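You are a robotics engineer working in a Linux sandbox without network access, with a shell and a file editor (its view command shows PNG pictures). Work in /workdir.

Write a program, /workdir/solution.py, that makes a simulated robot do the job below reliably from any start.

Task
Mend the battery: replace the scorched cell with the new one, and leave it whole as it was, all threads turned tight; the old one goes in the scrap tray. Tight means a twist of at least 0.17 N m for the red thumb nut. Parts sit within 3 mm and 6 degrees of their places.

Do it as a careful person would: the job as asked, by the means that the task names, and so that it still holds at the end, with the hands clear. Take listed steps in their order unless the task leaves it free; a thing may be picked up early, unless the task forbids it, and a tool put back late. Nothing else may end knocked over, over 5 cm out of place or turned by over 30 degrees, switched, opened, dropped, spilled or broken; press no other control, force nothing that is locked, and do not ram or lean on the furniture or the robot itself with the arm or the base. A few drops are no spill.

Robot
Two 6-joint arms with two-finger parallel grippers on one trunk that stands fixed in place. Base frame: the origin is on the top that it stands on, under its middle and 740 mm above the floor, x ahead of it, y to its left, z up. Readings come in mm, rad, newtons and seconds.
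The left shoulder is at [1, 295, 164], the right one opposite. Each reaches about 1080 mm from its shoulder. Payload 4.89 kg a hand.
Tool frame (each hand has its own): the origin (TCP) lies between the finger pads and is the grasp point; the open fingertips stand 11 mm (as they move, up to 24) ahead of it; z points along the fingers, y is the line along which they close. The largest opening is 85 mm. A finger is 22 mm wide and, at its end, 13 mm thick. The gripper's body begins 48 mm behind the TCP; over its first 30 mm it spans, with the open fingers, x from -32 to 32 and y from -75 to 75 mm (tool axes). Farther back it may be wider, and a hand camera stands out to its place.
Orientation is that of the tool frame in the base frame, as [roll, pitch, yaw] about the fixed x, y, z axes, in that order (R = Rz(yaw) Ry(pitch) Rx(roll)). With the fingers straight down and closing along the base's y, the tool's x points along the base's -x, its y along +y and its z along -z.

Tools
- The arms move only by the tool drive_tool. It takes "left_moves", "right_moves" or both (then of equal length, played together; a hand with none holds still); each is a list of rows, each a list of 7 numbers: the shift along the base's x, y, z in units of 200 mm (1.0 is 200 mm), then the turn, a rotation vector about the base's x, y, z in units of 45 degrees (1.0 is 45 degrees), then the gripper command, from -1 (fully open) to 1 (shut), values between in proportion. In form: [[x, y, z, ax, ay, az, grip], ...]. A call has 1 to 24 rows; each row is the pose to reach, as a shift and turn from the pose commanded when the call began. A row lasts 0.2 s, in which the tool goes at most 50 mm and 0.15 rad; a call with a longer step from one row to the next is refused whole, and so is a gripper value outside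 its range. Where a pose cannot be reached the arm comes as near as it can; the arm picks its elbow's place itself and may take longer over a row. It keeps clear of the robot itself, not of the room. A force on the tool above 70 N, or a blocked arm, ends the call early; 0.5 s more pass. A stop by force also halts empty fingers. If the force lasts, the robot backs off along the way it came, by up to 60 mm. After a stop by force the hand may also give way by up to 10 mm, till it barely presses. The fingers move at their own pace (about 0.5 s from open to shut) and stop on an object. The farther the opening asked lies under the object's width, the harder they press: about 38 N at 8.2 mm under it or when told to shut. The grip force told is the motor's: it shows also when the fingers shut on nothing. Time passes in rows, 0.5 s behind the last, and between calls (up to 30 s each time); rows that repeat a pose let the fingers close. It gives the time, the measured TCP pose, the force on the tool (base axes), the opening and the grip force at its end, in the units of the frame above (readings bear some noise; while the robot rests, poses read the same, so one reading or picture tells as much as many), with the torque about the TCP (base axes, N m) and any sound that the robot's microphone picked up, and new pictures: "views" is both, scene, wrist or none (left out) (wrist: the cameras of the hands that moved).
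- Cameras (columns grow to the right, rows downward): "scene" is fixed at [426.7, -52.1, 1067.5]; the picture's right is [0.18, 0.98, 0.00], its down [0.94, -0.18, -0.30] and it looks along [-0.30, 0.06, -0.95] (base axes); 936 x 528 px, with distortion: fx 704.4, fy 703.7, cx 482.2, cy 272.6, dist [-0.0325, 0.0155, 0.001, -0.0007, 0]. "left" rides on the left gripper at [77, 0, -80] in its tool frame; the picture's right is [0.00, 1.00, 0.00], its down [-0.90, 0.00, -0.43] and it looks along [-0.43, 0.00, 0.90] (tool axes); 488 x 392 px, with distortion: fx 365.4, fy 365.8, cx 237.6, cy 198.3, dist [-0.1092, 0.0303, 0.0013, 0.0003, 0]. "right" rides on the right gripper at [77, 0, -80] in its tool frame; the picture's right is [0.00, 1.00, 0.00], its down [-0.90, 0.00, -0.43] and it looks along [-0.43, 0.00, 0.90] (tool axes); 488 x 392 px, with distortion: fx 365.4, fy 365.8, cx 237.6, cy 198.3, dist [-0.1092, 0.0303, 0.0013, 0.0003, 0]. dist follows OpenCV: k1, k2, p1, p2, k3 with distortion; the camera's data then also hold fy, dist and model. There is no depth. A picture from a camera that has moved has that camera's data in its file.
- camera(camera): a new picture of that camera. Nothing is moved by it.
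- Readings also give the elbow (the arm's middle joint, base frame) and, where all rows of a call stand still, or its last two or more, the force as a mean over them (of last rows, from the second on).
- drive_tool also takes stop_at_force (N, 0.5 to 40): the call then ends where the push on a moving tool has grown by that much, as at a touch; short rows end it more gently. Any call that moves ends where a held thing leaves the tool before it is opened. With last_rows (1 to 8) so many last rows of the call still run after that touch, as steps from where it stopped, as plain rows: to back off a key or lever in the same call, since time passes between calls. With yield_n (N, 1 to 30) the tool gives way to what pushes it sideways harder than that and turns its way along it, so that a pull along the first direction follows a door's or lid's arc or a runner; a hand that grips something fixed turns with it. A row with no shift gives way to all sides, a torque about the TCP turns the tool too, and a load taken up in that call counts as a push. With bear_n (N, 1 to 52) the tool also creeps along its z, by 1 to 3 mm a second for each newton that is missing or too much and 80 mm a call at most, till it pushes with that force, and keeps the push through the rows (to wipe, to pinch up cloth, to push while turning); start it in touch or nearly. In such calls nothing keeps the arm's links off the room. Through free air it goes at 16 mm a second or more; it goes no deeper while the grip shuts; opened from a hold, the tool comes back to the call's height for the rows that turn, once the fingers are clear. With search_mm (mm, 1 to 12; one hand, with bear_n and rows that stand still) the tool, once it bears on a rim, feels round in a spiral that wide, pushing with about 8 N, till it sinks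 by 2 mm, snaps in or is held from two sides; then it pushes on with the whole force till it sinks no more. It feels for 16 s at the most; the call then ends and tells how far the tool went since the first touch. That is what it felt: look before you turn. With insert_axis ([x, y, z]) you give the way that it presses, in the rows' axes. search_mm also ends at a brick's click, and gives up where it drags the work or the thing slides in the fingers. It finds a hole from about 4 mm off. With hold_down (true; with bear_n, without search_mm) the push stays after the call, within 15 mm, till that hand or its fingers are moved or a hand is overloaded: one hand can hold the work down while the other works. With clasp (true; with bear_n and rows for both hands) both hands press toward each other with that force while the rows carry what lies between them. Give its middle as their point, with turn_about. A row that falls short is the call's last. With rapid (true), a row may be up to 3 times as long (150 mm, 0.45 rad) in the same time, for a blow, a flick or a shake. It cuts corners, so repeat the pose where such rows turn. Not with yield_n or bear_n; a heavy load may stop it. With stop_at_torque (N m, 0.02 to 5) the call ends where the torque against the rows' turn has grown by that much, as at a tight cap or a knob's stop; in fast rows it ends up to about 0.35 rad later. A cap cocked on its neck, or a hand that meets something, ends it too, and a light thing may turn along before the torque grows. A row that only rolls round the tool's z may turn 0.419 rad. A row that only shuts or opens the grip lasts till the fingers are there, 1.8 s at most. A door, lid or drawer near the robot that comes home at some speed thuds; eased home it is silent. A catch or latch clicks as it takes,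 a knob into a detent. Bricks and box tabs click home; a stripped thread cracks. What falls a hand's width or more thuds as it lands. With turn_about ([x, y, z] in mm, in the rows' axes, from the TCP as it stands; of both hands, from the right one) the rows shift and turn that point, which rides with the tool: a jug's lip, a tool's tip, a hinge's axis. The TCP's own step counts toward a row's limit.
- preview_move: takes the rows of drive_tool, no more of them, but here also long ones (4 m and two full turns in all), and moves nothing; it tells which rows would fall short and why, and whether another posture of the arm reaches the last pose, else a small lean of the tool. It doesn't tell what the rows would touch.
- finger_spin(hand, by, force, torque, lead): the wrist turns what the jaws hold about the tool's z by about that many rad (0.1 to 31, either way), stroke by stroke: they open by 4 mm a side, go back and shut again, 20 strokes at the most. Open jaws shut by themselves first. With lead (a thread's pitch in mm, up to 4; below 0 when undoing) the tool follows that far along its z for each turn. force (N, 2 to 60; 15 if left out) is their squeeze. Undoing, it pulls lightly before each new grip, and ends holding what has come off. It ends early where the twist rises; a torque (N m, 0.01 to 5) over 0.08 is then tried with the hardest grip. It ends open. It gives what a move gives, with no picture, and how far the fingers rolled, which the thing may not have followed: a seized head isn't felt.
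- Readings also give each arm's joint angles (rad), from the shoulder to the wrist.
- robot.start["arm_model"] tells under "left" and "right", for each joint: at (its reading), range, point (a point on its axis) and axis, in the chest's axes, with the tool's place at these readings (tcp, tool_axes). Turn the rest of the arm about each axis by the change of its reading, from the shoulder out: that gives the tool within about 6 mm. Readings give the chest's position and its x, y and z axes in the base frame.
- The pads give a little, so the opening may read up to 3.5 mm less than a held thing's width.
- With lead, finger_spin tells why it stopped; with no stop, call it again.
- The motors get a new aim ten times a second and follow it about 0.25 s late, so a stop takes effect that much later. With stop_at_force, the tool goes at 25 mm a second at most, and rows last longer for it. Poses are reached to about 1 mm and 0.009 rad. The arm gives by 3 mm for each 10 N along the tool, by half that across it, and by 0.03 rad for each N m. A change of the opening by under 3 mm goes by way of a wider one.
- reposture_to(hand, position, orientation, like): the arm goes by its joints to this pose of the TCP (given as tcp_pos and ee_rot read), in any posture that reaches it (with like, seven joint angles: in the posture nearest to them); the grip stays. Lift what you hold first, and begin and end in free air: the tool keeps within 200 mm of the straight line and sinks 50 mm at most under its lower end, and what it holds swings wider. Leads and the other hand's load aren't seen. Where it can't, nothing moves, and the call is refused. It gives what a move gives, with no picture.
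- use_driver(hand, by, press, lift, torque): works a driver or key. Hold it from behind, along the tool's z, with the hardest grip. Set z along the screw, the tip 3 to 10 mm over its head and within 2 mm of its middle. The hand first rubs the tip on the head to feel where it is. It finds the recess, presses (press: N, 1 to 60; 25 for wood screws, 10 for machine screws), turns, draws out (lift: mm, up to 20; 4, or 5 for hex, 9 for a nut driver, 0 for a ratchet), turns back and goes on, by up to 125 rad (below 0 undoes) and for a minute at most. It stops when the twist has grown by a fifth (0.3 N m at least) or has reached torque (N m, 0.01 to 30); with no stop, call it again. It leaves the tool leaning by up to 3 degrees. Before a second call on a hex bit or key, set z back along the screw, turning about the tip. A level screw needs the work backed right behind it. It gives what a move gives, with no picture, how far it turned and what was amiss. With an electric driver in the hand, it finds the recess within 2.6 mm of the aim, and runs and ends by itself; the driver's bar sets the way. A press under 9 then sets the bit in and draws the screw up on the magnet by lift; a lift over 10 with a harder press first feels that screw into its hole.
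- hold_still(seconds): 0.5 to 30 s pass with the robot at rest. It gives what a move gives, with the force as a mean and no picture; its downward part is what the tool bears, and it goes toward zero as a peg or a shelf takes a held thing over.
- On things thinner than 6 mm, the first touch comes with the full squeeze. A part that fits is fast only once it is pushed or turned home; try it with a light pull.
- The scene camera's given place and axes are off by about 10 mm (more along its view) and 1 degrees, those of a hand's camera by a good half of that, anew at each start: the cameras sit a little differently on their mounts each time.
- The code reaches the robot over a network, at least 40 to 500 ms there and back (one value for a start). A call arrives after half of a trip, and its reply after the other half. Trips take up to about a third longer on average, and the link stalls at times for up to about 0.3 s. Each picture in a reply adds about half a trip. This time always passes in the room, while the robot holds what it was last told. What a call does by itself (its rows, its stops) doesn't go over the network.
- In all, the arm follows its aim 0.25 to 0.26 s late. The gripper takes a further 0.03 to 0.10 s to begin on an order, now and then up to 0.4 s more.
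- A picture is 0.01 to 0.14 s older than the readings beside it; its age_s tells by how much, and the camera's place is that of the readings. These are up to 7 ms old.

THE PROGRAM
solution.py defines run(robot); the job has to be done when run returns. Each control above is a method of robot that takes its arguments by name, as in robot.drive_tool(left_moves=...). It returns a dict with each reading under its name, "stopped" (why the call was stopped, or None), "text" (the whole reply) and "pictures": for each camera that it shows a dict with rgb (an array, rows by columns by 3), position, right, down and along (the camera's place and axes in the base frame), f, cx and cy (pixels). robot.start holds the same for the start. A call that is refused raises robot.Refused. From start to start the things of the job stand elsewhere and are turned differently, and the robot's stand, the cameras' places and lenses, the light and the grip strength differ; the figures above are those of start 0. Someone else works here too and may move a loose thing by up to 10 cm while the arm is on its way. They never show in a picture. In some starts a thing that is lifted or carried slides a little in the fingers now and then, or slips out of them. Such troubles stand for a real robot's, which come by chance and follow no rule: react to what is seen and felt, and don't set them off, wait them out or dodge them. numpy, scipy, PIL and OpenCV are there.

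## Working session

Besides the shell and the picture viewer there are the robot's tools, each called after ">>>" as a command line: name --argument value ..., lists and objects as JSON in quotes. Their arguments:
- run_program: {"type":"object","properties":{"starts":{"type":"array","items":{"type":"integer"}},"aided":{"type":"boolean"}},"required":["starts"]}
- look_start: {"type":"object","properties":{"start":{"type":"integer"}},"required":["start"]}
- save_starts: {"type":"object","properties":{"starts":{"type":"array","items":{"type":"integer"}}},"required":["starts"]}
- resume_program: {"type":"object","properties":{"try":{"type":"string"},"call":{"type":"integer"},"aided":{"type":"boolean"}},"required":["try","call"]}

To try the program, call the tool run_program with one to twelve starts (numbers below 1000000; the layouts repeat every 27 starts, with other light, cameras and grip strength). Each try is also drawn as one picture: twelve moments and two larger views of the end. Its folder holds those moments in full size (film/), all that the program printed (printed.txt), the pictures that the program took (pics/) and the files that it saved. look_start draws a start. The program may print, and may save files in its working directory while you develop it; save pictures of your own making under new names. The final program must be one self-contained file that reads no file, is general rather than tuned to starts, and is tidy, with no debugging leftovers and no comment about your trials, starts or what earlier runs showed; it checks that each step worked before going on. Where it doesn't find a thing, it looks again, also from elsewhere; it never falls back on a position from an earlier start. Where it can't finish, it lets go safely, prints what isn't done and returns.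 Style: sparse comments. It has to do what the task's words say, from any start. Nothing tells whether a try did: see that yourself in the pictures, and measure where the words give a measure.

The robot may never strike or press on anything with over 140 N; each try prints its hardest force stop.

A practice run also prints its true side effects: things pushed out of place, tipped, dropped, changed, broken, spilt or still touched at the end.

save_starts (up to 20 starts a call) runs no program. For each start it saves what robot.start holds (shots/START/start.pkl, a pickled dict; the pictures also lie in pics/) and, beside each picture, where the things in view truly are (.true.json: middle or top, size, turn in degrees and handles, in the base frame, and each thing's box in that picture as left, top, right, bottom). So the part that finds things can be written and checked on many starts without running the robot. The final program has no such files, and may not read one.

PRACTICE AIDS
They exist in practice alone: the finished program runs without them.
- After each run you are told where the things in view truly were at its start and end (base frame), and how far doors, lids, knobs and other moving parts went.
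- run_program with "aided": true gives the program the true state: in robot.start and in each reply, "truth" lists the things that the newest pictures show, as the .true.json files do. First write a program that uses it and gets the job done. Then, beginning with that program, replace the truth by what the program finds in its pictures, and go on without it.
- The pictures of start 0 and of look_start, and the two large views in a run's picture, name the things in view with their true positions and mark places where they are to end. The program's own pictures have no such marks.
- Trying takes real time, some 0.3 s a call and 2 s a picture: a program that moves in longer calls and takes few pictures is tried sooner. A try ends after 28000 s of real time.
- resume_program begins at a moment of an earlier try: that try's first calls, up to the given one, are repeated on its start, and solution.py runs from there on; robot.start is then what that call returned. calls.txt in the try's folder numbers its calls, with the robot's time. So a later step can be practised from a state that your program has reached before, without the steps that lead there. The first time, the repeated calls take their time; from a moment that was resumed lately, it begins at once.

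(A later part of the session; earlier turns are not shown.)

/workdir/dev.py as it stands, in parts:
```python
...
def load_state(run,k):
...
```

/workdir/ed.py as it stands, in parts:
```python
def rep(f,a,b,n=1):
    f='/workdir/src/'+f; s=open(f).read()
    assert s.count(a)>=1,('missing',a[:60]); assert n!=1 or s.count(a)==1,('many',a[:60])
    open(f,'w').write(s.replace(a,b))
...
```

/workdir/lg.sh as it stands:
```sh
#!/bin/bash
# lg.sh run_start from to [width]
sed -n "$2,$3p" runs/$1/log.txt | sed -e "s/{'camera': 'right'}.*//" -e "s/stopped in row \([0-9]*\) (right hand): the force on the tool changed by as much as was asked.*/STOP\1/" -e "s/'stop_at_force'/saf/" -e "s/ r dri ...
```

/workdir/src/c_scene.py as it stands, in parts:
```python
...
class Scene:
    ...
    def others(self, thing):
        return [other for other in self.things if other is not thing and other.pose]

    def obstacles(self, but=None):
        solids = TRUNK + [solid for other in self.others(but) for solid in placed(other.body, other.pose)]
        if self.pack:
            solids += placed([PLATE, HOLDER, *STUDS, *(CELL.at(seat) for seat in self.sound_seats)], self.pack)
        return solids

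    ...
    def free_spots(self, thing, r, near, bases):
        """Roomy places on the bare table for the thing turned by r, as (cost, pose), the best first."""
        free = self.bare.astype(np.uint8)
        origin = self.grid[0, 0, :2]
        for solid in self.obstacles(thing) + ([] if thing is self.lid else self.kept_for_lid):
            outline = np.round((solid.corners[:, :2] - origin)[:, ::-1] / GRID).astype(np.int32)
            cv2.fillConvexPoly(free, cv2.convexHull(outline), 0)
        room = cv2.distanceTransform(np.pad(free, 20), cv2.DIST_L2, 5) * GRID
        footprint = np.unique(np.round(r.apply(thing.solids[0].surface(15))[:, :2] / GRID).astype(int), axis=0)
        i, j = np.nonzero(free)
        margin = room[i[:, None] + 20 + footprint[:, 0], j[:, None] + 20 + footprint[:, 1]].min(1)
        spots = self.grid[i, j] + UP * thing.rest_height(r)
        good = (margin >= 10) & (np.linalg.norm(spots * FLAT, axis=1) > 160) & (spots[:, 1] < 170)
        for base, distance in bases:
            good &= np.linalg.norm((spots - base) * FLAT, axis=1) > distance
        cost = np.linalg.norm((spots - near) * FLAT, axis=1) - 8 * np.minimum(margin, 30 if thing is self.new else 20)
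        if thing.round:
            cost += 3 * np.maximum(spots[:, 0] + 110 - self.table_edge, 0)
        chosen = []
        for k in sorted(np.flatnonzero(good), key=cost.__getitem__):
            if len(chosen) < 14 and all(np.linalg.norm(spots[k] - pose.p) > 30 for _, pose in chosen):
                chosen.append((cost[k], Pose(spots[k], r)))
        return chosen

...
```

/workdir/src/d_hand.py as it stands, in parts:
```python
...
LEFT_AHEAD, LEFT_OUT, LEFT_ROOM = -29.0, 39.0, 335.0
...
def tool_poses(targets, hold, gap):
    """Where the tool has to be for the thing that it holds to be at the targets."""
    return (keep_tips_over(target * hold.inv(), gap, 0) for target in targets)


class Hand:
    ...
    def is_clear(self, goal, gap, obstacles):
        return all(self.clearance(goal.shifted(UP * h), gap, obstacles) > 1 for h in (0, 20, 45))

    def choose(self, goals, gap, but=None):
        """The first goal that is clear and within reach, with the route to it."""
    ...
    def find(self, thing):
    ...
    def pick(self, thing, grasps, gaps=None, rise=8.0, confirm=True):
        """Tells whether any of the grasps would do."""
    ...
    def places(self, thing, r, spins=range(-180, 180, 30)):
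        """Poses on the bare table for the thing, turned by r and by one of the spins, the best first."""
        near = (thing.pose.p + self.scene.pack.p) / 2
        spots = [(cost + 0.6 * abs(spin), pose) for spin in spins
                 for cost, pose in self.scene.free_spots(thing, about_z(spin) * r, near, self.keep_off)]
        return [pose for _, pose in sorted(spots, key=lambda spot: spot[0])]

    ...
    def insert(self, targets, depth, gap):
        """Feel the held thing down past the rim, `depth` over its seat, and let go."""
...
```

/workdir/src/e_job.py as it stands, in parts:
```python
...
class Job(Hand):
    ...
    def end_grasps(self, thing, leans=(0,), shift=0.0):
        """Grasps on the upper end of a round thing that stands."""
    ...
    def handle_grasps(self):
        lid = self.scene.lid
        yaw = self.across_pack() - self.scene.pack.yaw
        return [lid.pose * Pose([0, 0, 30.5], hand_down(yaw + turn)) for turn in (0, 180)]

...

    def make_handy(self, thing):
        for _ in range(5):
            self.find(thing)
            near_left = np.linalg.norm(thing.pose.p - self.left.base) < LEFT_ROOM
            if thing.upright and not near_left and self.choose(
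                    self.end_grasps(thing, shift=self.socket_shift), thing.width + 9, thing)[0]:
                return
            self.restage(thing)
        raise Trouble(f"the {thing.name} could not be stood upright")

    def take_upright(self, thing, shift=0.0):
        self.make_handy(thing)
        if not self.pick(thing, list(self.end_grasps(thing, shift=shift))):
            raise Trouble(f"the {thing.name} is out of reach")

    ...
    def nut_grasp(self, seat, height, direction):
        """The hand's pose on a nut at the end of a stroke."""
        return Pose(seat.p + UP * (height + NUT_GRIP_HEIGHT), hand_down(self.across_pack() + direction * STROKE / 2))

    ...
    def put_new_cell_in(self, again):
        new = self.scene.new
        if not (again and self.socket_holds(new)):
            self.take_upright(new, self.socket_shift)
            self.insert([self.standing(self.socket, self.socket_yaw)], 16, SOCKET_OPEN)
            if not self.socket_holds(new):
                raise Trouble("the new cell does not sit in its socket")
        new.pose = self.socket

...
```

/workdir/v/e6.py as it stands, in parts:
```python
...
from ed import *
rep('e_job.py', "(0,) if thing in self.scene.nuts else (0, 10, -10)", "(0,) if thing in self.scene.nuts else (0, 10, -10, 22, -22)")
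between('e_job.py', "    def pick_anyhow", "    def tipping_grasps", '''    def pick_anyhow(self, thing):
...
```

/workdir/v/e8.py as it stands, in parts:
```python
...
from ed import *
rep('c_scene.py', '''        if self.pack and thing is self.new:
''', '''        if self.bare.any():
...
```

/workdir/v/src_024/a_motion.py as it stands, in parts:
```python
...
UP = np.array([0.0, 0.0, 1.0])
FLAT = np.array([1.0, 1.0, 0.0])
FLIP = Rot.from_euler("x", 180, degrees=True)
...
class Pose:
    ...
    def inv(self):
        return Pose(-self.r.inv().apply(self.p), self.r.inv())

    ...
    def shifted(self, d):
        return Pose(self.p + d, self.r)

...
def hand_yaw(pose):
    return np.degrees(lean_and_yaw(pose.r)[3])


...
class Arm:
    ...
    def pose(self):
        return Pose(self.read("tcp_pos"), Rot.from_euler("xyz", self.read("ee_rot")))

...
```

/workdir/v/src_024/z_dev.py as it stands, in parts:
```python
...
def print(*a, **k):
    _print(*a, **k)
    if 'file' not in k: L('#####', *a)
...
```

>>> run_program --starts '[110,111,112,113,114,115,116,117,118,119,120,121]'

```text
start 110: the program ran to its end; ended at 1131 s after 449 calls; force stops 0; side effects: none; picture: runs/026_start110/film.png
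truly, at the start (base frame, mm): green cell middle [154.0, -128.0, 45.0], turned 90.0 degrees; green cell middle [154.0, -104.0, 45.0], turned 90.0 degrees; green cell middle [154.0, -80.0, 45.0], turned 90.0 degrees; green cell middle [154.0, -56.0, 45.0], turned 90.0 degrees; new cell middle [154.0, 53.0, 9.0], turned 1.0 degrees; green cell middle [106.0, -32.0, 45.0], turned 90.0 degrees; orange pack lid middle [130.0, -80.0, 91.0], turned 90.0 degrees; red thumb nut middle [130.0, -120.0, 92.0], turned 90.0 degrees; red thumb nut middle [130.0, -40.0, 92.0], turned 90.0 degrees; scorched cell middle [154.0, -32.0, 45.0], turned 90.0 degrees; scrap tray top [30.0, 169.0, 4.0], turned 110.0 degrees
truly, at the end (base frame, mm): green cell middle [153.0, -129.0, 45.0], turned 90.0 degrees; green cell middle [154.0, -105.0, 45.0], turned 91.0 degrees; green cell middle [154.0, -81.0, 45.0], turned 90.0 degrees; green cell middle [154.0, -56.0, 45.0], turned 89.0 degrees; new cell middle [155.0, -32.0, 45.0], turned 1.0 degrees; green cell middle [106.0, -56.0, 45.0], turned 91.0 degrees; green cell middle [106.0, -32.0, 45.0], turned 91.0 degrees; orange pack lid middle [130.0, -80.0, 91.0], turned 89.0 degrees; red thumb nut middle [129.0, -120.0, 92.0], turned 62.0 degrees; red thumb nut middle [131.0, -40.0, 92.0], turned 155.0 degrees; scorched cell middle [32.0, 169.0, 37.0], turned 130.0 degrees; cell holder middle [130.0, -80.0, 54.0], turned 89.0 degrees
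Done: find the pack.
Done: get the new cell ready.
Done: take the first nut off.
Done: take the second nut off.
Done: take the lid off.
Done: find the scorched cell.
Done: put the scorched cell in the scrap tray.
Done: put the new cell in.
Done: put the lid on.
The nut holds 0.25 N m.
Done: screw the first nut tight.
The nut holds 0.29 N m.
Done: screw the second nut tight.
The nut holds 0.24 N m.
Done: check the first nut again.
Done: withdraw the hand.

start 111: the program ran to its end; ended at 986 s after 394 calls; force stops 0; side effects: none; picture: runs/026_start111/film.png
truly, at the start (base frame, mm): green cell middle [154.0, -128.0, 45.0], turned 90.0 degrees; green cell middle [154.0, -104.0, 45.0], turned 90.0 degrees; green cell middle [154.0, -80.0, 45.0], turned 90.0 degrees; green cell middle [154.0, -56.0, 45.0], turned 90.0 degrees; new cell middle [278.0, -4.0, 33.0], turned 171.0 degrees; green cell middle [106.0, -56.0, 45.0], turned 90.0 degrees; green cell middle [106.0, -32.0, 45.0], turned 90.0 degrees; orange pack lid middle [130.0, -80.0, 91.0], turned 90.0 degrees; red thumb nut middle [130.0, -120.0, 92.0], turned 90.0 degrees; red thumb nut middle [130.0, -40.0, 92.0], turned 90.0 degrees; scorched cell middle [154.0, -32.0, 45.0], turned 90.0 degrees; scrap tray top [60.0, 149.0, 4.0], turned 69.0 degrees; cell holder middle [130.0, -80.0, 54.0], turned 90.0 degrees
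truly, at the end (base frame, mm): green cell middle [153.0, -128.0, 45.0], turned 89.0 degrees; green cell middle [154.0, -104.0, 45.0], turned 89.0 degrees; green cell middle [154.0, -80.0, 45.0], turned 88.0 degrees; green cell middle [154.0, -56.0, 45.0], turned 89.0 degrees; new cell middle [155.0, -32.0, 45.0], turned 129.0 degrees; green cell middle [106.0, -55.0, 45.0], turned 90.0 degrees; green cell middle [106.0, -31.0, 45.0], turned 89.0 degrees; orange pack lid middle [130.0, -79.0, 91.0], turned 89.0 degrees; red thumb nut middle [129.0, -120.0, 92.0], turned 98.0 degrees; red thumb nut middle [131.0, -40.0, 92.0], turned 125.0 degrees; scorched cell middle [61.0, 149.0, 37.0], turned 130.0 degrees; cell holder middle [130.0, -80.0, 54.0], turned 89.0 degrees; scrap tray middle [60.0, 149.0, 15.0], turned 69.0 degrees
Done: find the pack.
Done: get the new cell ready.
Done: take the first nut off.
Done: take the second nut off.
Done: take the lid off.
Done: find the scorched cell.
Done: put the scorched cell in the scrap tray.
Done: put the new cell in.
Done: put the lid on.
The nut holds 0.28 N m.
Done: screw the first nut tight.
The nut holds 0.24 N m.
Done: screw the second nut tight.
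The nut holds 0.33 N m.
Done: check the first nut again.
Done: withdraw the hand.

start 112: the program ran to its end; ended at 719 s after 347 calls; force stops 0; side effects: none; picture: runs/026_start112/film.png
truly, at the start (base frame, mm): green cell middle [104.0, -178.0, 45.0], turned 90.0 degrees; green cell middle [104.0, -154.0, 45.0], turned 90.0 degrees; green cell middle [104.0, -130.0, 45.0], turned 90.0 degrees; green cell middle [104.0, -106.0, 45.0], turned 90.0 degrees; new cell middle [153.0, -193.0, 39.0], turned 57.0 degrees; green cell middle [56.0, -106.0, 45.0], turned 90.0 degrees; green cell middle [56.0, -82.0, 45.0], turned 90.0 degrees; orange pack lid middle [80.0, -130.0, 91.0], turned 90.0 degrees; red thumb nut middle [80.0, -170.0, 92.0], turned 90.0 degrees; red thumb nut middle [80.0, -90.0, 92.0], turned 90.0 degrees; scorched cell middle [104.0, -82.0, 45.0], turned 90.0 degrees
truly, at the end (base frame, mm): green cell middle [104.0, -178.0, 45.0], turned 91.0 degrees; green cell middle [104.0, -153.0, 45.0], turned 91.0 degrees; green cell middle [104.0, -129.0, 45.0], turned 91.0 degrees; green cell middle [104.0, -105.0, 45.0], turned 86.0 degrees; new cell middle [104.0, -81.0, 45.0], turned 17.0 degrees; green cell middle [55.0, -106.0, 45.0], turned 92.0 degrees; green cell middle [55.0, -82.0, 45.0], turned 91.0 degrees; orange pack lid middle [80.0, -129.0, 91.0], turned 90.0 degrees; red thumb nut middle [160.0, -6.0, 8.0], turned -32.0 degrees; red thumb nut middle [201.0, -15.0, 8.0], turned 62.0 degrees; scorched cell middle [37.0, 157.0, 37.0], turned 129.0 degrees; scrap tray top [14.0, 138.0, 4.0], turned 92.0 degrees; cell holder middle [80.0, -129.0, 54.0], turned 90.0 degrees; scrap tray middle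 [14.0, 138.0, 15.0], turned 92.0 degrees
Done: find the pack.
Done: get the new cell ready.
Done: take the first nut off.
Done: take the second nut off.
Done: take the lid off.
Done: find the scorched cell.
Done: put the scorched cell in the scrap tray.
Done: put the new cell in.
Done: put the lid on.
Trouble: the nut is out of reach.
Trouble: the nut is out of reach.
Trouble: the nut is out of reach.
Trouble: the nut is out of reach.
Trouble: the nut is out of reach.
Trouble: the nut is out of reach.
Trouble: the nut is out of reach.
Trouble: the nut is out of reach.
Trouble: the nut is out of reach.
Stopped, as the step failed again and again. Not done: screw the first nut tight; screw the second nut tight; check the first nut again; withdraw the hand.

start 113: the program ran to its end; ended at 1031 s after 426 calls; force stops 0; side effects: none; picture: runs/026_start113/film.png
truly, at the start (base frame, mm): green cell middle [154.0, -128.0, 45.0], turned 90.0 degrees; green cell middle [154.0, -104.0, 45.0], turned 90.0 degrees; green cell middle [154.0, -80.0, 45.0], turned 90.0 degrees; green cell middle [154.0, -56.0, 45.0], turned 90.0 degrees; new cell middle [203.0, -44.0, 39.0], turned -31.0 degrees; green cell middle [106.0, -104.0, 45.0], turned 90.0 degrees; green cell middle [106.0, -80.0, 45.0], turned 90.0 degrees; green cell middle [106.0, -56.0, 45.0], turned 90.0 degrees; green cell middle [106.0, -32.0, 45.0], turned 90.0 degrees; orange pack lid middle [130.0, -80.0, 91.0], turned 90.0 degrees; red thumb nut middle [130.0, -120.0, 92.0], turned 90.0 degrees; red thumb nut middle [130.0, -40.0, 92.0], turned 90.0 degrees; scorched cell middle [154.0, -32.0, 45.0], turned 90.0 degrees; scrap tray top [10.0, 146.0, 4.0], turned 103.0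 degrees
truly, at the end (base frame, mm): green cell middle [153.0, -129.0, 45.0], turned 90.0 degrees; green cell middle [153.0, -105.0, 45.0], turned 90.0 degrees; green cell middle [154.0, -81.0, 45.0], turned 89.0 degrees; green cell middle [154.0, -56.0, 45.0], turned 90.0 degrees; new cell middle [154.0, -32.0, 45.0], turned -73.0 degrees; green cell middle [105.0, -128.0, 45.0], turned 88.0 degrees; green cell middle [105.0, -104.0, 45.0], turned 90.0 degrees; green cell middle [106.0, -79.0, 45.0], turned 90.0 degrees; green cell middle [106.0, -55.0, 45.0], turned 90.0 degrees; green cell middle [107.0, -31.0, 45.0], turned 89.0 degrees; orange pack lid middle [130.0, -79.0, 91.0], turned 89.0 degrees; red thumb nut middle [129.0, -120.0, 92.0], turned 98.0 degrees; red thumb nut middle [131.0, -40.0, 92.0], turned 125.0 degrees; scorched cell middle [26.0, 170.0, 37.0], turned 130.0 degrees; scrap tray top [10.0, 146.0, 4.0], turned 103.0 degrees; cell holder middle [130.0, -80.0, 54.0], turned 89.0 degrees
Done: find the pack.
Done: get the new cell ready.
Done: take the first nut off.
Done: take the second nut off.
Done: take the lid off.
Done: find the scorched cell.
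Done: put the scorched cell in the scrap tray.
Done: put the new cell in.
Done: put the lid on.
Trouble: the nut is not where it was.
The nut holds 0.27 N m.
Done: screw the first nut tight.
The nut holds 0.23 N m.
Done: screw the second nut tight.
The nut holds 0.30 N m.
Done: check the first nut again.
Done: withdraw the hand.

start 114: the program ran to its end; ended at 1013 s after 482 calls; force stops 0; side effects: none; picture: runs/026_start114/film.png
truly, at the start (base frame, mm): green cell middle [154.0, -28.0, 45.0], turned 90.0 degrees; green cell middle [154.0, -4.0, 45.0], turned 90.0 degrees; green cell middle [154.0, 20.0, 45.0], turned 90.0 degrees; green cell middle [154.0, 44.0, 45.0], turned 90.0 degrees; new cell middle [173.0, 284.0, 33.0], turned 153.0 degrees; green cell middle [106.0, -28.0, 45.0], turned 90.0 degrees; green cell middle [106.0, -4.0, 45.0], turned 90.0 degrees; green cell middle [106.0, 20.0, 45.0], turned 90.0 degrees; orange pack lid middle [130.0, 20.0, 91.0], turned 90.0 degrees; red thumb nut middle [130.0, -20.0, 92.0], turned 90.0 degrees; red thumb nut middle [130.0, 60.0, 92.0], turned 90.0 degrees; scorched cell middle [154.0, 68.0, 45.0], turned 90.0 degrees; green sample tube middle [245.0, 563.0, 42.0], turned 90.0 degrees; purple sample tube middle [245.0, 619.0, 42.0], turned 90.0 degrees; red sample tube middle [245.0, 675.0, 42.0], turned 90.0 degrees; blue sample tube middle [245.0, 731.0, 42.0], turned 90.0 degrees
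truly, at the end (base frame, mm): green cell middle [154.0, -29.0, 45.0], turned 90.0 degrees; green cell middle [154.0, -4.0, 45.0], turned 90.0 degrees; green cell middle [154.0, 19.0, 45.0], turned 89.0 degrees; green cell middle [155.0, 44.0, 45.0], turned 88.0 degrees; new cell middle [155.0, 68.0, 45.0], turned 127.0 degrees; green cell middle [105.0, -28.0, 45.0], turned 88.0 degrees; green cell middle [106.0, -4.0, 45.0], turned 89.0 degrees; green cell middle [107.0, 20.0, 45.0], turned 90.0 degrees; green cell middle [106.0, 45.0, 45.0], turned 90.0 degrees; orange pack lid middle [131.0, 21.0, 91.0], turned 89.0 degrees; red thumb nut middle [130.0, -20.0, 92.0], turned 8.0 degrees; red thumb nut middle [131.0, 60.0, 92.0], turned 70.0 degrees; scorched cell middle [12.0, 225.0, 37.0], turned 130.0 degrees; cell holder middle [130.0, 20.0, 54.0], turned 89.0 degrees
Done: find the pack.
Trouble: the held thing has slipped.
Done: get the new cell ready.
Done: take the first nut off.
Done: take the second nut off.
Done: take the lid off.
Done: find the scorched cell.
Done: put the scorched cell in the scrap tray.
Done: put the new cell in.
Done: put the lid on.
The nut holds 0.29 N m.
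Done: screw the first nut tight.
The nut holds 0.23 N m.
Done: screw the second nut tight.
The nut holds 0.28 N m.
Done: check the first nut again.
Done: withdraw the hand.

start 115: the program ran to its end; ended at 936 s after 449 calls; force stops 0; side effects: none; picture: runs/026_start115/film.png
truly, at the start (base frame, mm): green cell middle [154.0, -128.0, 45.0], turned 90.0 degrees; green cell middle [154.0, -104.0, 45.0], turned 90.0 degrees; green cell middle [154.0, -80.0, 45.0], turned 90.0 degrees; green cell middle [154.0, -56.0, 45.0], turned 90.0 degrees; new cell middle [238.0, -108.0, 9.0], turned 86.0 degrees; green cell middle [106.0, -56.0, 45.0], turned 90.0 degrees; green cell middle [106.0, -32.0, 45.0], turned 90.0 degrees; orange pack lid middle [130.0, -80.0, 91.0], turned 90.0 degrees; red thumb nut middle [130.0, -120.0, 92.0], turned 90.0 degrees; red thumb nut middle [130.0, -40.0, 92.0], turned 90.0 degrees; scorched cell middle [154.0, -32.0, 45.0], turned 90.0 degrees; scrap tray top [106.0, 175.0, 4.0], turned 118.0 degrees
truly, at the end (base frame, mm): green cell middle [153.0, -129.0, 45.0], turned 91.0 degrees; green cell middle [154.0, -105.0, 45.0], turned 90.0 degrees; green cell middle [154.0, -80.0, 45.0], turned 89.0 degrees; green cell middle [154.0, -56.0, 45.0], turned 89.0 degrees; new cell middle [155.0, -32.0, 45.0], turned 85.0 degrees; green cell middle [106.0, -56.0, 45.0], turned 89.0 degrees; green cell middle [106.0, -32.0, 45.0], turned 90.0 degrees; orange pack lid middle [130.0, -80.0, 91.0], turned 89.0 degrees; red thumb nut middle [129.0, -120.0, 92.0], turned 92.0 degrees; red thumb nut middle [131.0, -40.0, 92.0], turned 124.0 degrees; scorched cell middle [106.0, 174.0, 37.0], turned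 130.0 degrees; scrap tray top [106.0, 175.0, 4.0], turned 118.0 degrees; cell holder middle [130.0, -80.0, 54.0], turned 89.0 degrees; scrap tray middle [106.0, 175.0, 15.0], turned 118.0 degrees
Done: find the pack.
Done: get the new cell ready.
Done: take the first nut off.
Done: take the second nut off.
Done: take the lid off.
Done: find the scorched cell.
Done: put the scorched cell in the scrap tray.
Done: put the new cell in.
Done: put the lid on.
The nut holds 0.31 N m.
Done: screw the first nut tight.
The nut holds 0.27 N m.
Done: screw the second nut tight.
The nut holds 0.23 N m.
Done: check the first nut again.
Done: withdraw the hand.

start 116: the program ran to its end; ended at 927 s after 425 calls; force stops 0; side effects: none; picture: runs/026_start116/film.png
truly, at the start (base frame, mm): green cell middle [104.0, -178.0, 45.0], turned 90.0 degrees; green cell middle [104.0, -154.0, 45.0], turned 90.0 degrees; green cell middle [104.0, -130.0, 45.0], turned 90.0 degrees; green cell middle [104.0, -106.0, 45.0], turned 90.0 degrees; new cell middle [193.0, -223.0, 9.0], turned 92.0 degrees; green cell middle [56.0, -106.0, 45.0], turned 90.0 degrees; green cell middle [56.0, -82.0, 45.0], turned 90.0 degrees; orange pack lid middle [80.0, -130.0, 91.0], turned 90.0 degrees; red thumb nut middle [80.0, -170.0, 92.0], turned 90.0 degrees; red thumb nut middle [80.0, -90.0, 92.0], turned 90.0 degrees; scorched cell middle [104.0, -82.0, 45.0], turned 90.0 degrees
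truly, at the end (base frame, mm): green cell middle [104.0, -178.0, 45.0], turned 90.0 degrees; green cell middle [104.0, -155.0, 45.0], turned 90.0 degrees; green cell middle [104.0, -130.0, 45.0], turned 90.0 degrees; green cell middle [105.0, -106.0, 45.0], turned 89.0 degrees; new cell middle [105.0, -82.0, 45.0], turned -104.0 degrees; green cell middle [56.0, -106.0, 45.0], turned 91.0 degrees; green cell middle [56.0, -81.0, 45.0], turned 90.0 degrees; orange pack lid middle [80.0, -130.0, 91.0], turned 89.0 degrees; red thumb nut middle [79.0, -170.0, 92.0], turned 71.0 degrees; red thumb nut middle [81.0, -90.0, 92.0], turned 91.0 degrees; scorched cell middle [107.0, 140.0, 37.0], turned 130.0 degrees; scrap tray top [107.0, 141.0, 4.0], turned 109.0 degrees; cell holder middle [80.0, -130.0, 54.0], turned 89.0 degrees; scrap tray middle [107.0, 141.0, 15.0], turned 109.0 degrees
Done: find the pack.
Done: get the new cell ready.
Done: take the first nut off.
Done: take the second nut off.
Done: take the lid off.
Done: find the scorched cell.
Done: put the scorched cell in the scrap tray.
Done: put the new cell in.
Done: put the lid on.
The nut holds 0.24 N m.
Done: screw the first nut tight.
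The nut holds 0.27 N m.
Done: screw the second nut tight.
The nut holds 0.28 N m.
Done: check the first nut again.
Done: withdraw the hand.

start 117: the program ran to its end; ended at 879 s after 398 calls; force stops 0; side effects: none; picture: runs/026_start117/film.png
truly, at the start (base frame, mm): green cell middle [154.0, -128.0, 45.0], turned 90.0 degrees; green cell middle [154.0, -104.0, 45.0], turned 90.0 degrees; green cell middle [154.0, -80.0, 45.0], turned 90.0 degrees; green cell middle [154.0, -56.0, 45.0], turned 90.0 degrees; new cell middle [263.0, 26.0, 33.0], turned -75.0 degrees; orange pack lid middle [130.0, -80.0, 91.0], turned 90.0 degrees; red thumb nut middle [130.0, -120.0, 92.0], turned 90.0 degrees; red thumb nut middle [130.0, -40.0, 92.0], turned 90.0 degrees; scorched cell middle [154.0, -32.0, 45.0], turned 90.0 degrees; scrap tray top [34.0, 132.0, 4.0], turned 84.0 degrees
truly, at the end (base frame, mm): green cell middle [153.0, -128.0, 45.0], turned 92.0 degrees; green cell middle [154.0, -104.0, 45.0], turned 92.0 degrees; green cell middle [154.0, -80.0, 45.0], turned 90.0 degrees; green cell middle [155.0, -56.0, 45.0], turned 90.0 degrees; new cell middle [155.0, -32.0, 45.0], turned -117.0 degrees; orange pack lid middle [130.0, -79.0, 91.0], turned 89.0 degrees; red thumb nut middle [129.0, -120.0, 92.0], turned 75.0 degrees; red thumb nut middle [131.0, -40.0, 92.0], turned 128.0 degrees; scorched cell middle [39.0, 151.0, 37.0], turned 131.0 degrees; scrap tray top [34.0, 132.0, 4.0], turned 84.0 degrees; cell holder middle [130.0, -80.0, 54.0], turned 89.0 degrees; scrap tray middle [34.0, 132.0, 15.0], turned 84.0 degrees
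Done: find the pack.
Done: get the new cell ready.
Done: take the first nut off.
Done: take the second nut off.
Done: take the lid off.
Done: find the scorched cell.
Done: put the scorched cell in the scrap tray.
Done: put the new cell in.
Done: put the lid on.
The nut holds 0.32 N m.
Done: screw the first nut tight.
The nut holds 0.25 N m.
Done: screw the second nut tight.
The nut holds 0.27 N m.
Done: check the first nut again.
Done: withdraw the hand.

start 118: the program ran to its end; ended at 1040 s after 451 calls; force stops 0; side effects: none; picture: runs/026_start118/film.png
truly, at the start (base frame, mm): green cell middle [104.0, -178.0, 45.0], turned 90.0 degrees; green cell middle [104.0, -154.0, 45.0], turned 90.0 degrees; green cell middle [104.0, -130.0, 45.0], turned 90.0 degrees; green cell middle [104.0, -106.0, 45.0], turned 90.0 degrees; new cell middle [195.0, 140.0, 33.0], turned -24.0 degrees; green cell middle [56.0, -106.0, 45.0], turned 90.0 degrees; green cell middle [56.0, -82.0, 45.0], turned 90.0 degrees; orange pack lid middle [80.0, -130.0, 91.0], turned 90.0 degrees; red thumb nut middle [80.0, -170.0, 92.0], turned 90.0 degrees; red thumb nut middle [80.0, -90.0, 92.0], turned 90.0 degrees; scorched cell middle [104.0, -82.0, 45.0], turned 90.0 degrees; scrap tray top [70.0, 137.0, 4.0], turned 108.0 degrees
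truly, at the end (base frame, mm): green cell middle [103.0, -178.0, 45.0], turned 89.0 degrees; green cell middle [103.0, -154.0, 45.0], turned 90.0 degrees; green cell middle [104.0, -130.0, 45.0], turned 89.0 degrees; green cell middle [105.0, -107.0, 45.0], turned 88.0 degrees; new cell middle [105.0, -82.0, 45.0], turned -66.0 degrees; green cell middle [56.0, -105.0, 45.0], turned 91.0 degrees; green cell middle [57.0, -81.0, 45.0], turned 90.0 degrees; orange pack lid middle [80.0, -129.0, 91.0], turned 89.0 degrees; red thumb nut middle [79.0, -170.0, 92.0], turned 61.0 degrees; red thumb nut middle [81.0, -90.0, 92.0], turned 154.0 degrees; scorched cell middle [72.0, 135.0, 37.0], turned 130.0 degrees; scrap tray top [70.0, 137.0, 4.0], turned 108.0 degrees; cell holder middle [80.0, -130.0, 54.0], turned 89.0 degrees; scrap tray middle [70.0, 137.0, 15.0], turned 108.0 degrees
Done: find the pack.
Done: get the new cell ready.
Done: take the first nut off.
Done: take the second nut off.
Done: take the lid off.
Done: find the scorched cell.
Done: put the scorched cell in the scrap tray.
Done: put the new cell in.
Trouble: the lid is not where it was.
Done: put the lid on.
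The nut holds 0.28 N m.
Done: screw the first nut tight.
The nut holds 0.30 N m.
Done: screw the second nut tight.
The nut holds 0.24 N m.
Done: check the first nut again.
Done: withdraw the hand.

start 119: the program ran to its end; ended at 975 s after 427 calls; force stops 0; side effects: none; picture: runs/026_start119/film.png
truly, at the start (base frame, mm): green cell middle [154.0, -28.0, 45.0], turned 90.0 degrees; green cell middle [154.0, -4.0, 45.0], turned 90.0 degrees; green cell middle [154.0, 20.0, 45.0], turned 90.0 degrees; green cell middle [154.0, 44.0, 45.0], turned 90.0 degrees; new cell middle [276.0, 199.0, 33.0], turned 13.0 degrees; green cell middle [106.0, -28.0, 45.0], turned 90.0 degrees; green cell middle [106.0, -4.0, 45.0], turned 90.0 degrees; orange pack lid middle [130.0, 20.0, 91.0], turned 90.0 degrees; red thumb nut middle [130.0, -20.0, 92.0], turned 90.0 degrees; red thumb nut middle [130.0, 60.0, 92.0], turned 90.0 degrees; scorched cell middle [154.0, 68.0, 45.0], turned 90.0 degrees; scrap tray top [26.0, 235.0, 4.0], turned 89.0 degrees; green sample tube middle [245.0, 563.0, 42.0], turned 90.0 degrees; purple sample tube middle [245.0, 619.0, 42.0], turned 90.0 degrees; red sample tube middle [245.0, 675.0, 42.0], turned 90.0 degrees; blue sample tube middle [245.0, 731.0, 42.0], turned 90.0 degrees
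truly, at the end (base frame, mm): green cell middle [153.0, -29.0, 45.0], turned 90.0 degrees; green cell middle [154.0, -5.0, 45.0], turned 91.0 degrees; green cell middle [154.0, 19.0, 45.0], turned 90.0 degrees; green cell middle [155.0, 43.0, 45.0], turned 89.0 degrees; new cell middle [155.0, 68.0, 45.0], turned -28.0 degrees; green cell middle [105.0, -28.0, 45.0], turned 90.0 degrees; green cell middle [105.0, -4.0, 45.0], turned 89.0 degrees; orange pack lid middle [130.0, 20.0, 91.0], turned 89.0 degrees; red thumb nut middle [129.0, -20.0, 92.0], turned -1.0 degrees; red thumb nut middle [131.0, 60.0, 92.0], turned 49.0 degrees; scorched cell middle [27.0, 232.0, 37.0], turned 130.0 degrees; scrap tray top [26.0, 235.0, 4.0], turned 89.0 degrees; cell holder middle [130.0, 20.0, 54.0], turned 89.0 degrees
Done: find the pack.
Done: get the new cell ready.
Done: take the first nut off.
Done: take the second nut off.
Done: take the lid off.
Done: find the scorched cell.
Done: put the scorched cell in the scrap tray.
Done: put the new cell in.
Done: put the lid on.
The nut holds 0.28 N m.
Done: screw the first nut tight.
The nut holds 0.23 N m.
Done: screw the second nut tight.
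The nut holds 0.25 N m.
Done: check the first nut again.
Done: withdraw the hand.

start 120: the program ran to its end; ended at 954 s after 409 calls; force stops 0; side effects: none; picture: runs/026_start120/film.png
truly, at the start (base frame, mm): green cell middle [154.0, -128.0, 45.0], turned 90.0 degrees; green cell middle [154.0, -104.0, 45.0], turned 90.0 degrees; green cell middle [154.0, -80.0, 45.0], turned 90.0 degrees; green cell middle [154.0, -56.0, 45.0], turned 90.0 degrees; new cell middle [237.0, 107.0, 37.0], turned 18.0 degrees; green cell middle [106.0, -56.0, 45.0], turned 90.0 degrees; green cell middle [106.0, -32.0, 45.0], turned 90.0 degrees; orange pack lid middle [130.0, -80.0, 91.0], turned 90.0 degrees; red thumb nut middle [130.0, -120.0, 92.0], turned 90.0 degrees; red thumb nut middle [130.0, -40.0, 92.0], turned 90.0 degrees; scorched cell middle [154.0, -32.0, 45.0], turned 90.0 degrees; scrap tray top [80.0, 190.0, 4.0], turned 67.0 degrees
truly, at the end (base frame, mm): green cell middle [153.0, -128.0, 45.0], turned 90.0 degrees; green cell middle [154.0, -104.0, 45.0], turned 90.0 degrees; green cell middle [154.0, -80.0, 45.0], turned 89.0 degrees; green cell middle [155.0, -56.0, 45.0], turned 89.0 degrees; new cell middle [155.0, -32.0, 45.0], turned -22.0 degrees; green cell middle [106.0, -55.0, 45.0], turned 89.0 degrees; green cell middle [107.0, -31.0, 45.0], turned 90.0 degrees; orange pack lid middle [130.0, -79.0, 91.0], turned 89.0 degrees; red thumb nut middle [129.0, -120.0, 92.0], turned 42.0 degrees; red thumb nut middle [131.0, -40.0, 92.0], turned -30.0 degrees; scorched cell middle [81.0, 188.0, 37.0], turned 129.0 degrees; cell holder middle [130.0, -80.0, 54.0], turned 89.0 degrees; scrap tray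 middle [80.0, 190.0, 15.0], turned 67.0 degrees
Done: find the pack.
Done: get the new cell ready.
Done: take the first nut off.
Done: take the second nut off.
Done: take the lid off.
Done: find the scorched cell.
Done: put the scorched cell in the scrap tray.
Done: put the new cell in.
Done: put the lid on.
The nut holds 0.23 N m.
Done: screw the first nut tight.
The nut holds 0.26 N m.
Done: screw the second nut tight.
The nut holds 0.32 N m.
Done: check the first nut again.
Done: withdraw the hand.

start 121: the program ran to its end; ended at 971 s after 485 calls; force stops 0; side effects: none; picture: runs/026_start121/film.png
truly, at the start (base frame, mm): green cell middle [154.0, -28.0, 45.0], turned 90.0 degrees; green cell middle [154.0, -4.0, 45.0], turned 90.0 degrees; green cell middle [154.0, 20.0, 45.0], turned 90.0 degrees; green cell middle [154.0, 44.0, 45.0], turned 90.0 degrees; new cell middle [206.0, 261.0, 33.0], turned 40.0 degrees; green cell middle [106.0, -28.0, 45.0], turned 90.0 degrees; green cell middle [106.0, -4.0, 45.0], turned 90.0 degrees; orange pack lid middle [130.0, 20.0, 91.0], turned 90.0 degrees; red thumb nut middle [130.0, -20.0, 92.0], turned 90.0 degrees; red thumb nut middle [130.0, 60.0, 92.0], turned 90.0 degrees; scorched cell middle [154.0, 68.0, 45.0], turned 90.0 degrees; purple sample tube middle [245.0, 619.0, 42.0], turned 90.0 degrees; green sample tube middle [245.0, 563.0, 42.0], turned 90.0 degrees; red sample tube middle [245.0, 675.0, 42.0], turned 90.0 degrees; blue sample tube middle [245.0, 731.0, 42.0], turned 90.0 degrees; yellow sample tube middle [245.0, 787.0, 42.0], turned 90.0 degrees
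truly, at the end (base frame, mm): green cell middle [153.0, -29.0, 45.0], turned 89.0 degrees; green cell middle [153.0, -5.0, 45.0], turned 90.0 degrees; green cell middle [154.0, 19.0, 45.0], turned 89.0 degrees; green cell middle [154.0, 43.0, 45.0], turned 89.0 degrees; new cell middle [155.0, 67.0, 45.0], turned 16.0 degrees; green cell middle [105.0, -28.0, 45.0], turned 88.0 degrees; green cell middle [106.0, -4.0, 45.0], turned 89.0 degrees; orange pack lid middle [130.0, 20.0, 91.0], turned 89.0 degrees; red thumb nut middle [129.0, -20.0, 92.0], turned -27.0 degrees; red thumb nut middle [131.0, 60.0, 92.0], turned 40.0 degrees; scorched cell middle [70.0, 224.0, 37.0], turned 119.0 degrees; cell holder middle [130.0, 20.0, 54.0], turned 89.0 degrees
Done: find the pack.
Trouble: the held thing has slipped.
Done: get the new cell ready.
Done: take the first nut off.
Done: take the second nut off.
Done: take the lid off.
Done: find the scorched cell.
Trouble: the held thing has slipped.
Done: put the scorched cell in the scrap tray.
Done: put the new cell in.
Done: put the lid on.
The nut holds 0.30 N m.
Done: screw the first nut tight.
The nut holds 0.31 N m.
Done: screw the second nut tight.
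The nut holds 0.27 N m.
Done: check the first nut again.
Done: withdraw the hand.
```

```bash
cd /workdir; n=$(grep -n "Done: put the lid on" runs/026_start112/log.txt | cut -d: -f1); ./lg.sh 026_start112 $n $((n+32)) 210; ls runs/026_start112
```

```text
 541.5 ##### Done: put the lid on.
 544.7 252 [160.2 -6.1 144.7] yaw -210 lean 0.1 gap 85.2 F [-0.1 0.2 -0.2] Tz -0.03 
 544.7 253 r camer 
 544.7 > sight (nut, (0.96, [160.6 -5.9 11.2] z[0. -0.01 1. ] yaw -90))
 550.6 255 [160.4 -5.7 145.2] yaw -90 lean 0.4 gap 85.2 F [-0.3 0.3 0.5] Tz 0.02 
 550.6 256 r camer 
 550.6 > sight (nut, (0.96, [160.5 -5.8 11. ]  yaw 90))
 550.6 > locate (nut, True, [160.5 -5.9 11. ]  yaw 0, TRUE, [])
 550.6 ##### Trouble: the nut is out of reach.
 550.6 259 r camer 
 550.6 > sight (nut, (0.95, [160.5 -5.9 11. ]  yaw 90))
 562.3 261 [159.7 -5.5 145.8] yaw -210 lean 0.4 gap 85.2 F [0.2 0.5 0.1] Tz 0.03 
 562.3 262 r camer 
 562.3 > sight (nut, (0.96, [160.4 -5.9 11. ]  yaw 178))
 562.3 > locate (nut, True, [160.4 -5.9 11. ]  yaw 0, TRUE, [])
 562.3 264 r camer 
 562.3 > sight (nut, (0.96, [160.4 -5.9 11. ]  yaw 178))
 572.8 266 [161. -6.3 144.8] yaw -89 lean 0.2 gap 85.2 F [0. -0.2 0.4] Tz 0.01 
 572.8 267 r camer 
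 572.8 > sight (nut, (0.95, [160.3 -6.1 11. ]  yaw 135))
 572.8 > locate (nut, True, [160.3 -6. 11. ]  yaw 0, TRUE, [])
 572.8 ##### Trouble: the nut is out of reach.
 572.8 270 r camer 
 572.8 > sight (nut, (0.95, [160.2 -6. 11. ]  yaw 135))
 584.3 272 [159.6 -4.7 145. ] yaw -211 lean 0.2 gap 85.2 F [0.2 0.4 0.4] Tz 0.01 
 584.3 273 r camer 
 584.3 > sight (nut, (0.97, [160.3 -5.5 11. ]  yaw 105))
 584.3 > locate (nut, True, [160.3 -5.7 11. ]  yaw 0, TRUE, [])
 584.3 275 r camer 
 584.3 > sight (nut, (0.97, [160.3 -5.5 11. ]  yaw 150))
 594.1 277 [160.1 -5.5 145. ] yaw -90 lean 0.2 gap 85.2 F [0.3 0.4 -0.5] Tz 0.02 
 594.1 278 r camer 
 594.1 > sight (nut, (0.94, [160.3 -5.5 11. ]  yaw 90))
calls.txt
film
film.png
log.txt
meta.pkl
pics
printed.txt
solution.py
state_1_18.pkl
state_2_29.pkl
state_3_65.pkl
state_4_102.pkl
state_5_123.pkl
state_6_130.pkl
state_7_176.pkl
state_8_213.pkl
state_9_250.pkl
```

View /workdir/runs/026_start112/film.png

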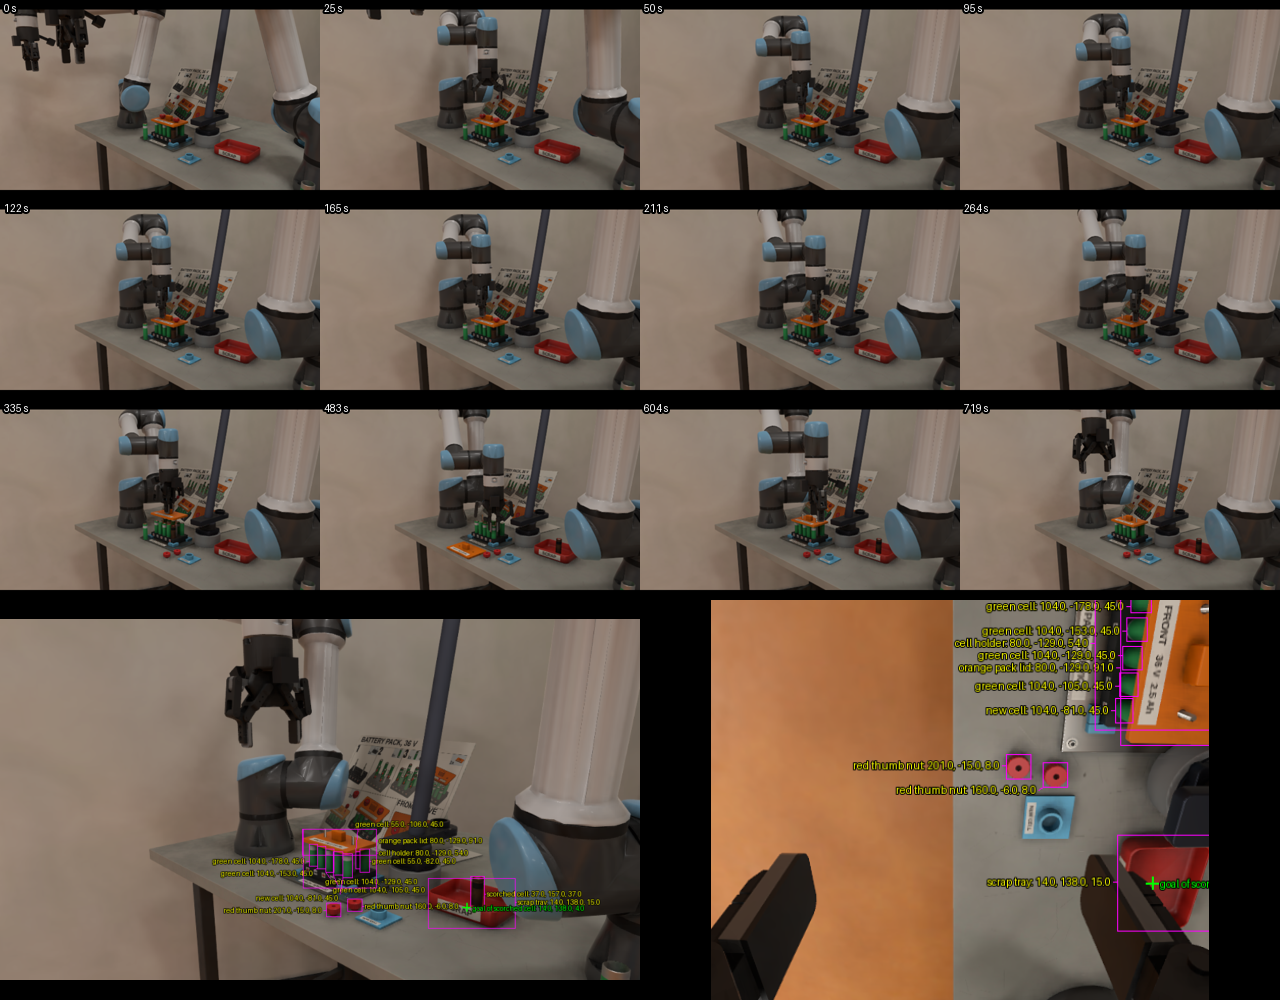

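```bash
cd /workdir && python3 - <<'E'
from ed import rep
rep('e_job.py','''    def make_handy(self, thing):
        for _ in range(5):
            self.find(thing)
            near_left = np.linalg.norm(thing.pose.p - self.left.base) < LEFT_ROOM
            if thing.upright and not near_left and self.choose(
                    self.end_grasps(thing, shift=self.socket_shift), thing.width + 9, thing)[0]:
                return
''','''    def fitting_grasps(self, thing):
        """Grasps from straight above, with which the thing can be put into its place."""
        if thing is self.scene.new:
            return list(self.end_grasps(thing, shift=self.socket_shift))
        plain = list(self.end_grasps(thing))
        return plain + [grasp.shifted(UP * 5) for grasp in plain]

    def make_handy(self, thing):
        for _ in range(5):
            self.find(thing)
            near_left = np.linalg.norm(thing.pose.p - self.left.base) < LEFT_ROOM
            if thing.upright and not near_left and self.choose(self.fitting_grasps(thing), thing.width + 9, thing)[0]:
                return
''')
rep('e_job.py','''    def take_upright(self, thing, shift=0.0):
        self.make_handy(thing)
        if not self.pick(thing, list(self.end_grasps(thing, shift=shift))):
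''','''    def take_upright(self, thing):
        self.make_handy(thing)
        if not self.pick(thing, self.fitting_grasps(thing)):
''')
rep('e_job.py','self.take_upright(new, self.socket_shift)','self.take_upright(new)')
rep('c_scene.py','''            cost += 3 * np.maximum(spots[:, 0] + 110 - self.table_edge, 0)
''','''            cost += 3 * np.maximum(spots[:, 0] + 110 - self.table_edge, 0)
            for other in self.others(thing):
                cost += 8 * other.round * np.maximum(55 - np.linalg.norm((spots - other.pose.p) * FLAT, axis=1), 0)
''')
E
cat > v/t2.py <<'E'
import sys; sys.path.insert(0,'/workdir')
from dev import *
job=load_state('026_start112',9); nut=job.scene.nuts[0]; nut.pose=Pose([160.5,-5.9,11])
ob=job.scene.obstacles(nut); g=job.fitting_grasps(nut)
print([ (round(hand_yaw(x)),round(x.p[2])) for x in g if job.is_clear(x,33.5,ob)])
for run in [f'026_start{s}' for s in range(110,122)]+[f'023_start{s}' for s in range(100,110)]:
    job=load_state(run,2); sc=job.scene; out=[]
    for nut in sc.nuts:
        hold=Pose([0,0,15],FLIP); job.hold=hold; job.held=nut
        goal,_=job.choose(tool_poses(job.places(nut,(job.nut_grasp(Pose(),0,1)*hold).r),hold,38),38); nut.pose=goal*hold; job.held=None
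    lid=sc.lid; hold=job.handle_grasps()[0].inv()*lid.pose; job.hold=hold; job.held=lid
    goal,_=job.choose(tool_poses(job.places(lid,sc.pack.r,(0,90,-90)),hold,28),28); keep=lid.pose; job.held=None
    lp=goal and (goal*hold)
    lid.pose=lp or keep
    nn=sum(job.is_clear(x,27,sc.obstacles(sc.new)) for x in job.fitting_grasps(sc.new))
    lid.pose=keep
    n=[sum(job.is_clear(x,33.5,sc.obstacles(t)) for x in job.fitting_grasps(t)[:18]) for t in sc.nuts]
    print(run[-3:],'edge %.0f'%sc.table_edge,*[t.pose.p[:2].round() for t in sc.nuts],n,'lid',lp and lp.p[:2].round(),'new',sc.new.pose.p[:2].round(),nn)
E
timeout 570 python3 v/t2.py
```

```text
[(-60, 31), (-150, 31), (-165, 31), (-15, 31), (-180, 31), (0, 31), (-195, 31), (-240, 31)]
110 edge 315 [185.  45.] [ 255. -175.] [2, 18] lid [260. -80.] new [245.  24.] 18
111 edge 320 [150.  60.] [205.  45.] [10, 4] lid [260. -95.] new [278.  -4.] 18
112 edge 270 [160.  -5.] [215. -15.] [5, 18] lid [ 215. -110.] new [ 154. -193.] 18
113 edge 315 [150.  60.] [205.  45.] [10, 5] lid [265. -80.] new [203. -43.] 18
114 edge 315 [ 130. -110.] [ 185. -110.] [10, 9] lid [260.  20.] new [245. 125.] 18
115 edge 315 [150.  60.] [200.  40.] [10, 5] lid [265. -25.] new [ 246. -155.] 18
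116 edge 270 [220.  30.] [210. 105.] [4, 18] lid [ 215. -130.] new [195. -22.] 18
117 edge 315 [150.  60.] [ 255. -175.] [10, 18] lid [260. -80.] new [264.  27.] 18
118 edge 270 [205. -35.] [220.  20.] [14, 12] lid [ 215. -130.] new [161.  -4.] 18
119 edge 315 [ 130. -110.] [ 185. -110.] [10, 9] lid [260.  20.] new [245. 125.] 18
120 edge 320 [155.  50.] [ 235. -135.] [7, 10] lid [265. -40.] new [237. 108.] 18
121 edge 315 [ 130. -110.] [ 185. -110.] [10, 7] lid [260.  20.] new [245. 125.] 18
100 edge 320 [235.  15.] [ 255. -175.] [9, 18] lid [260. -80.] new [160.  51.] 18
101 edge 315 [205.  95.] [250.  65.] [4, 18] lid [260. -30.] new [ 235. -159.] 18
102 edge 315 [ 130. -110.] [ 185. -110.] [10, 9] lid [260.  40.] new [284. -51.] 18
103 edge 320 [155.  50.] [210.  45.] [7, 3] lid [265. -50.] new [287.  88.] 18
104 edge 270 [160.  -5.] [205. -35.] [3, 12] lid [ 210. -130.] new [224.  31.] 18
105 edge 315 [195.  45.] [240.  15.] [2, 14] lid [260. -80.] new [146.  72.] 18
106 edge 270 [160.  -5.] [205. -35.] [5, 18] lid [ 215. -130.] new [ -21. -182.] 13
107 edge 270 [175. -45.] [210. 105.] [3, 18] lid [ 215. -140.] new [206.  -7.] 18
108 edge 315 [185.  45.] [235. -10.] [3, 9] lid [ 265. -105.] new [140.  79.] 18
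109 edge 315 [150.  60.] [205.  45.] [10, 5] lid [ 260. -150.] new [247. -60.] 18
```

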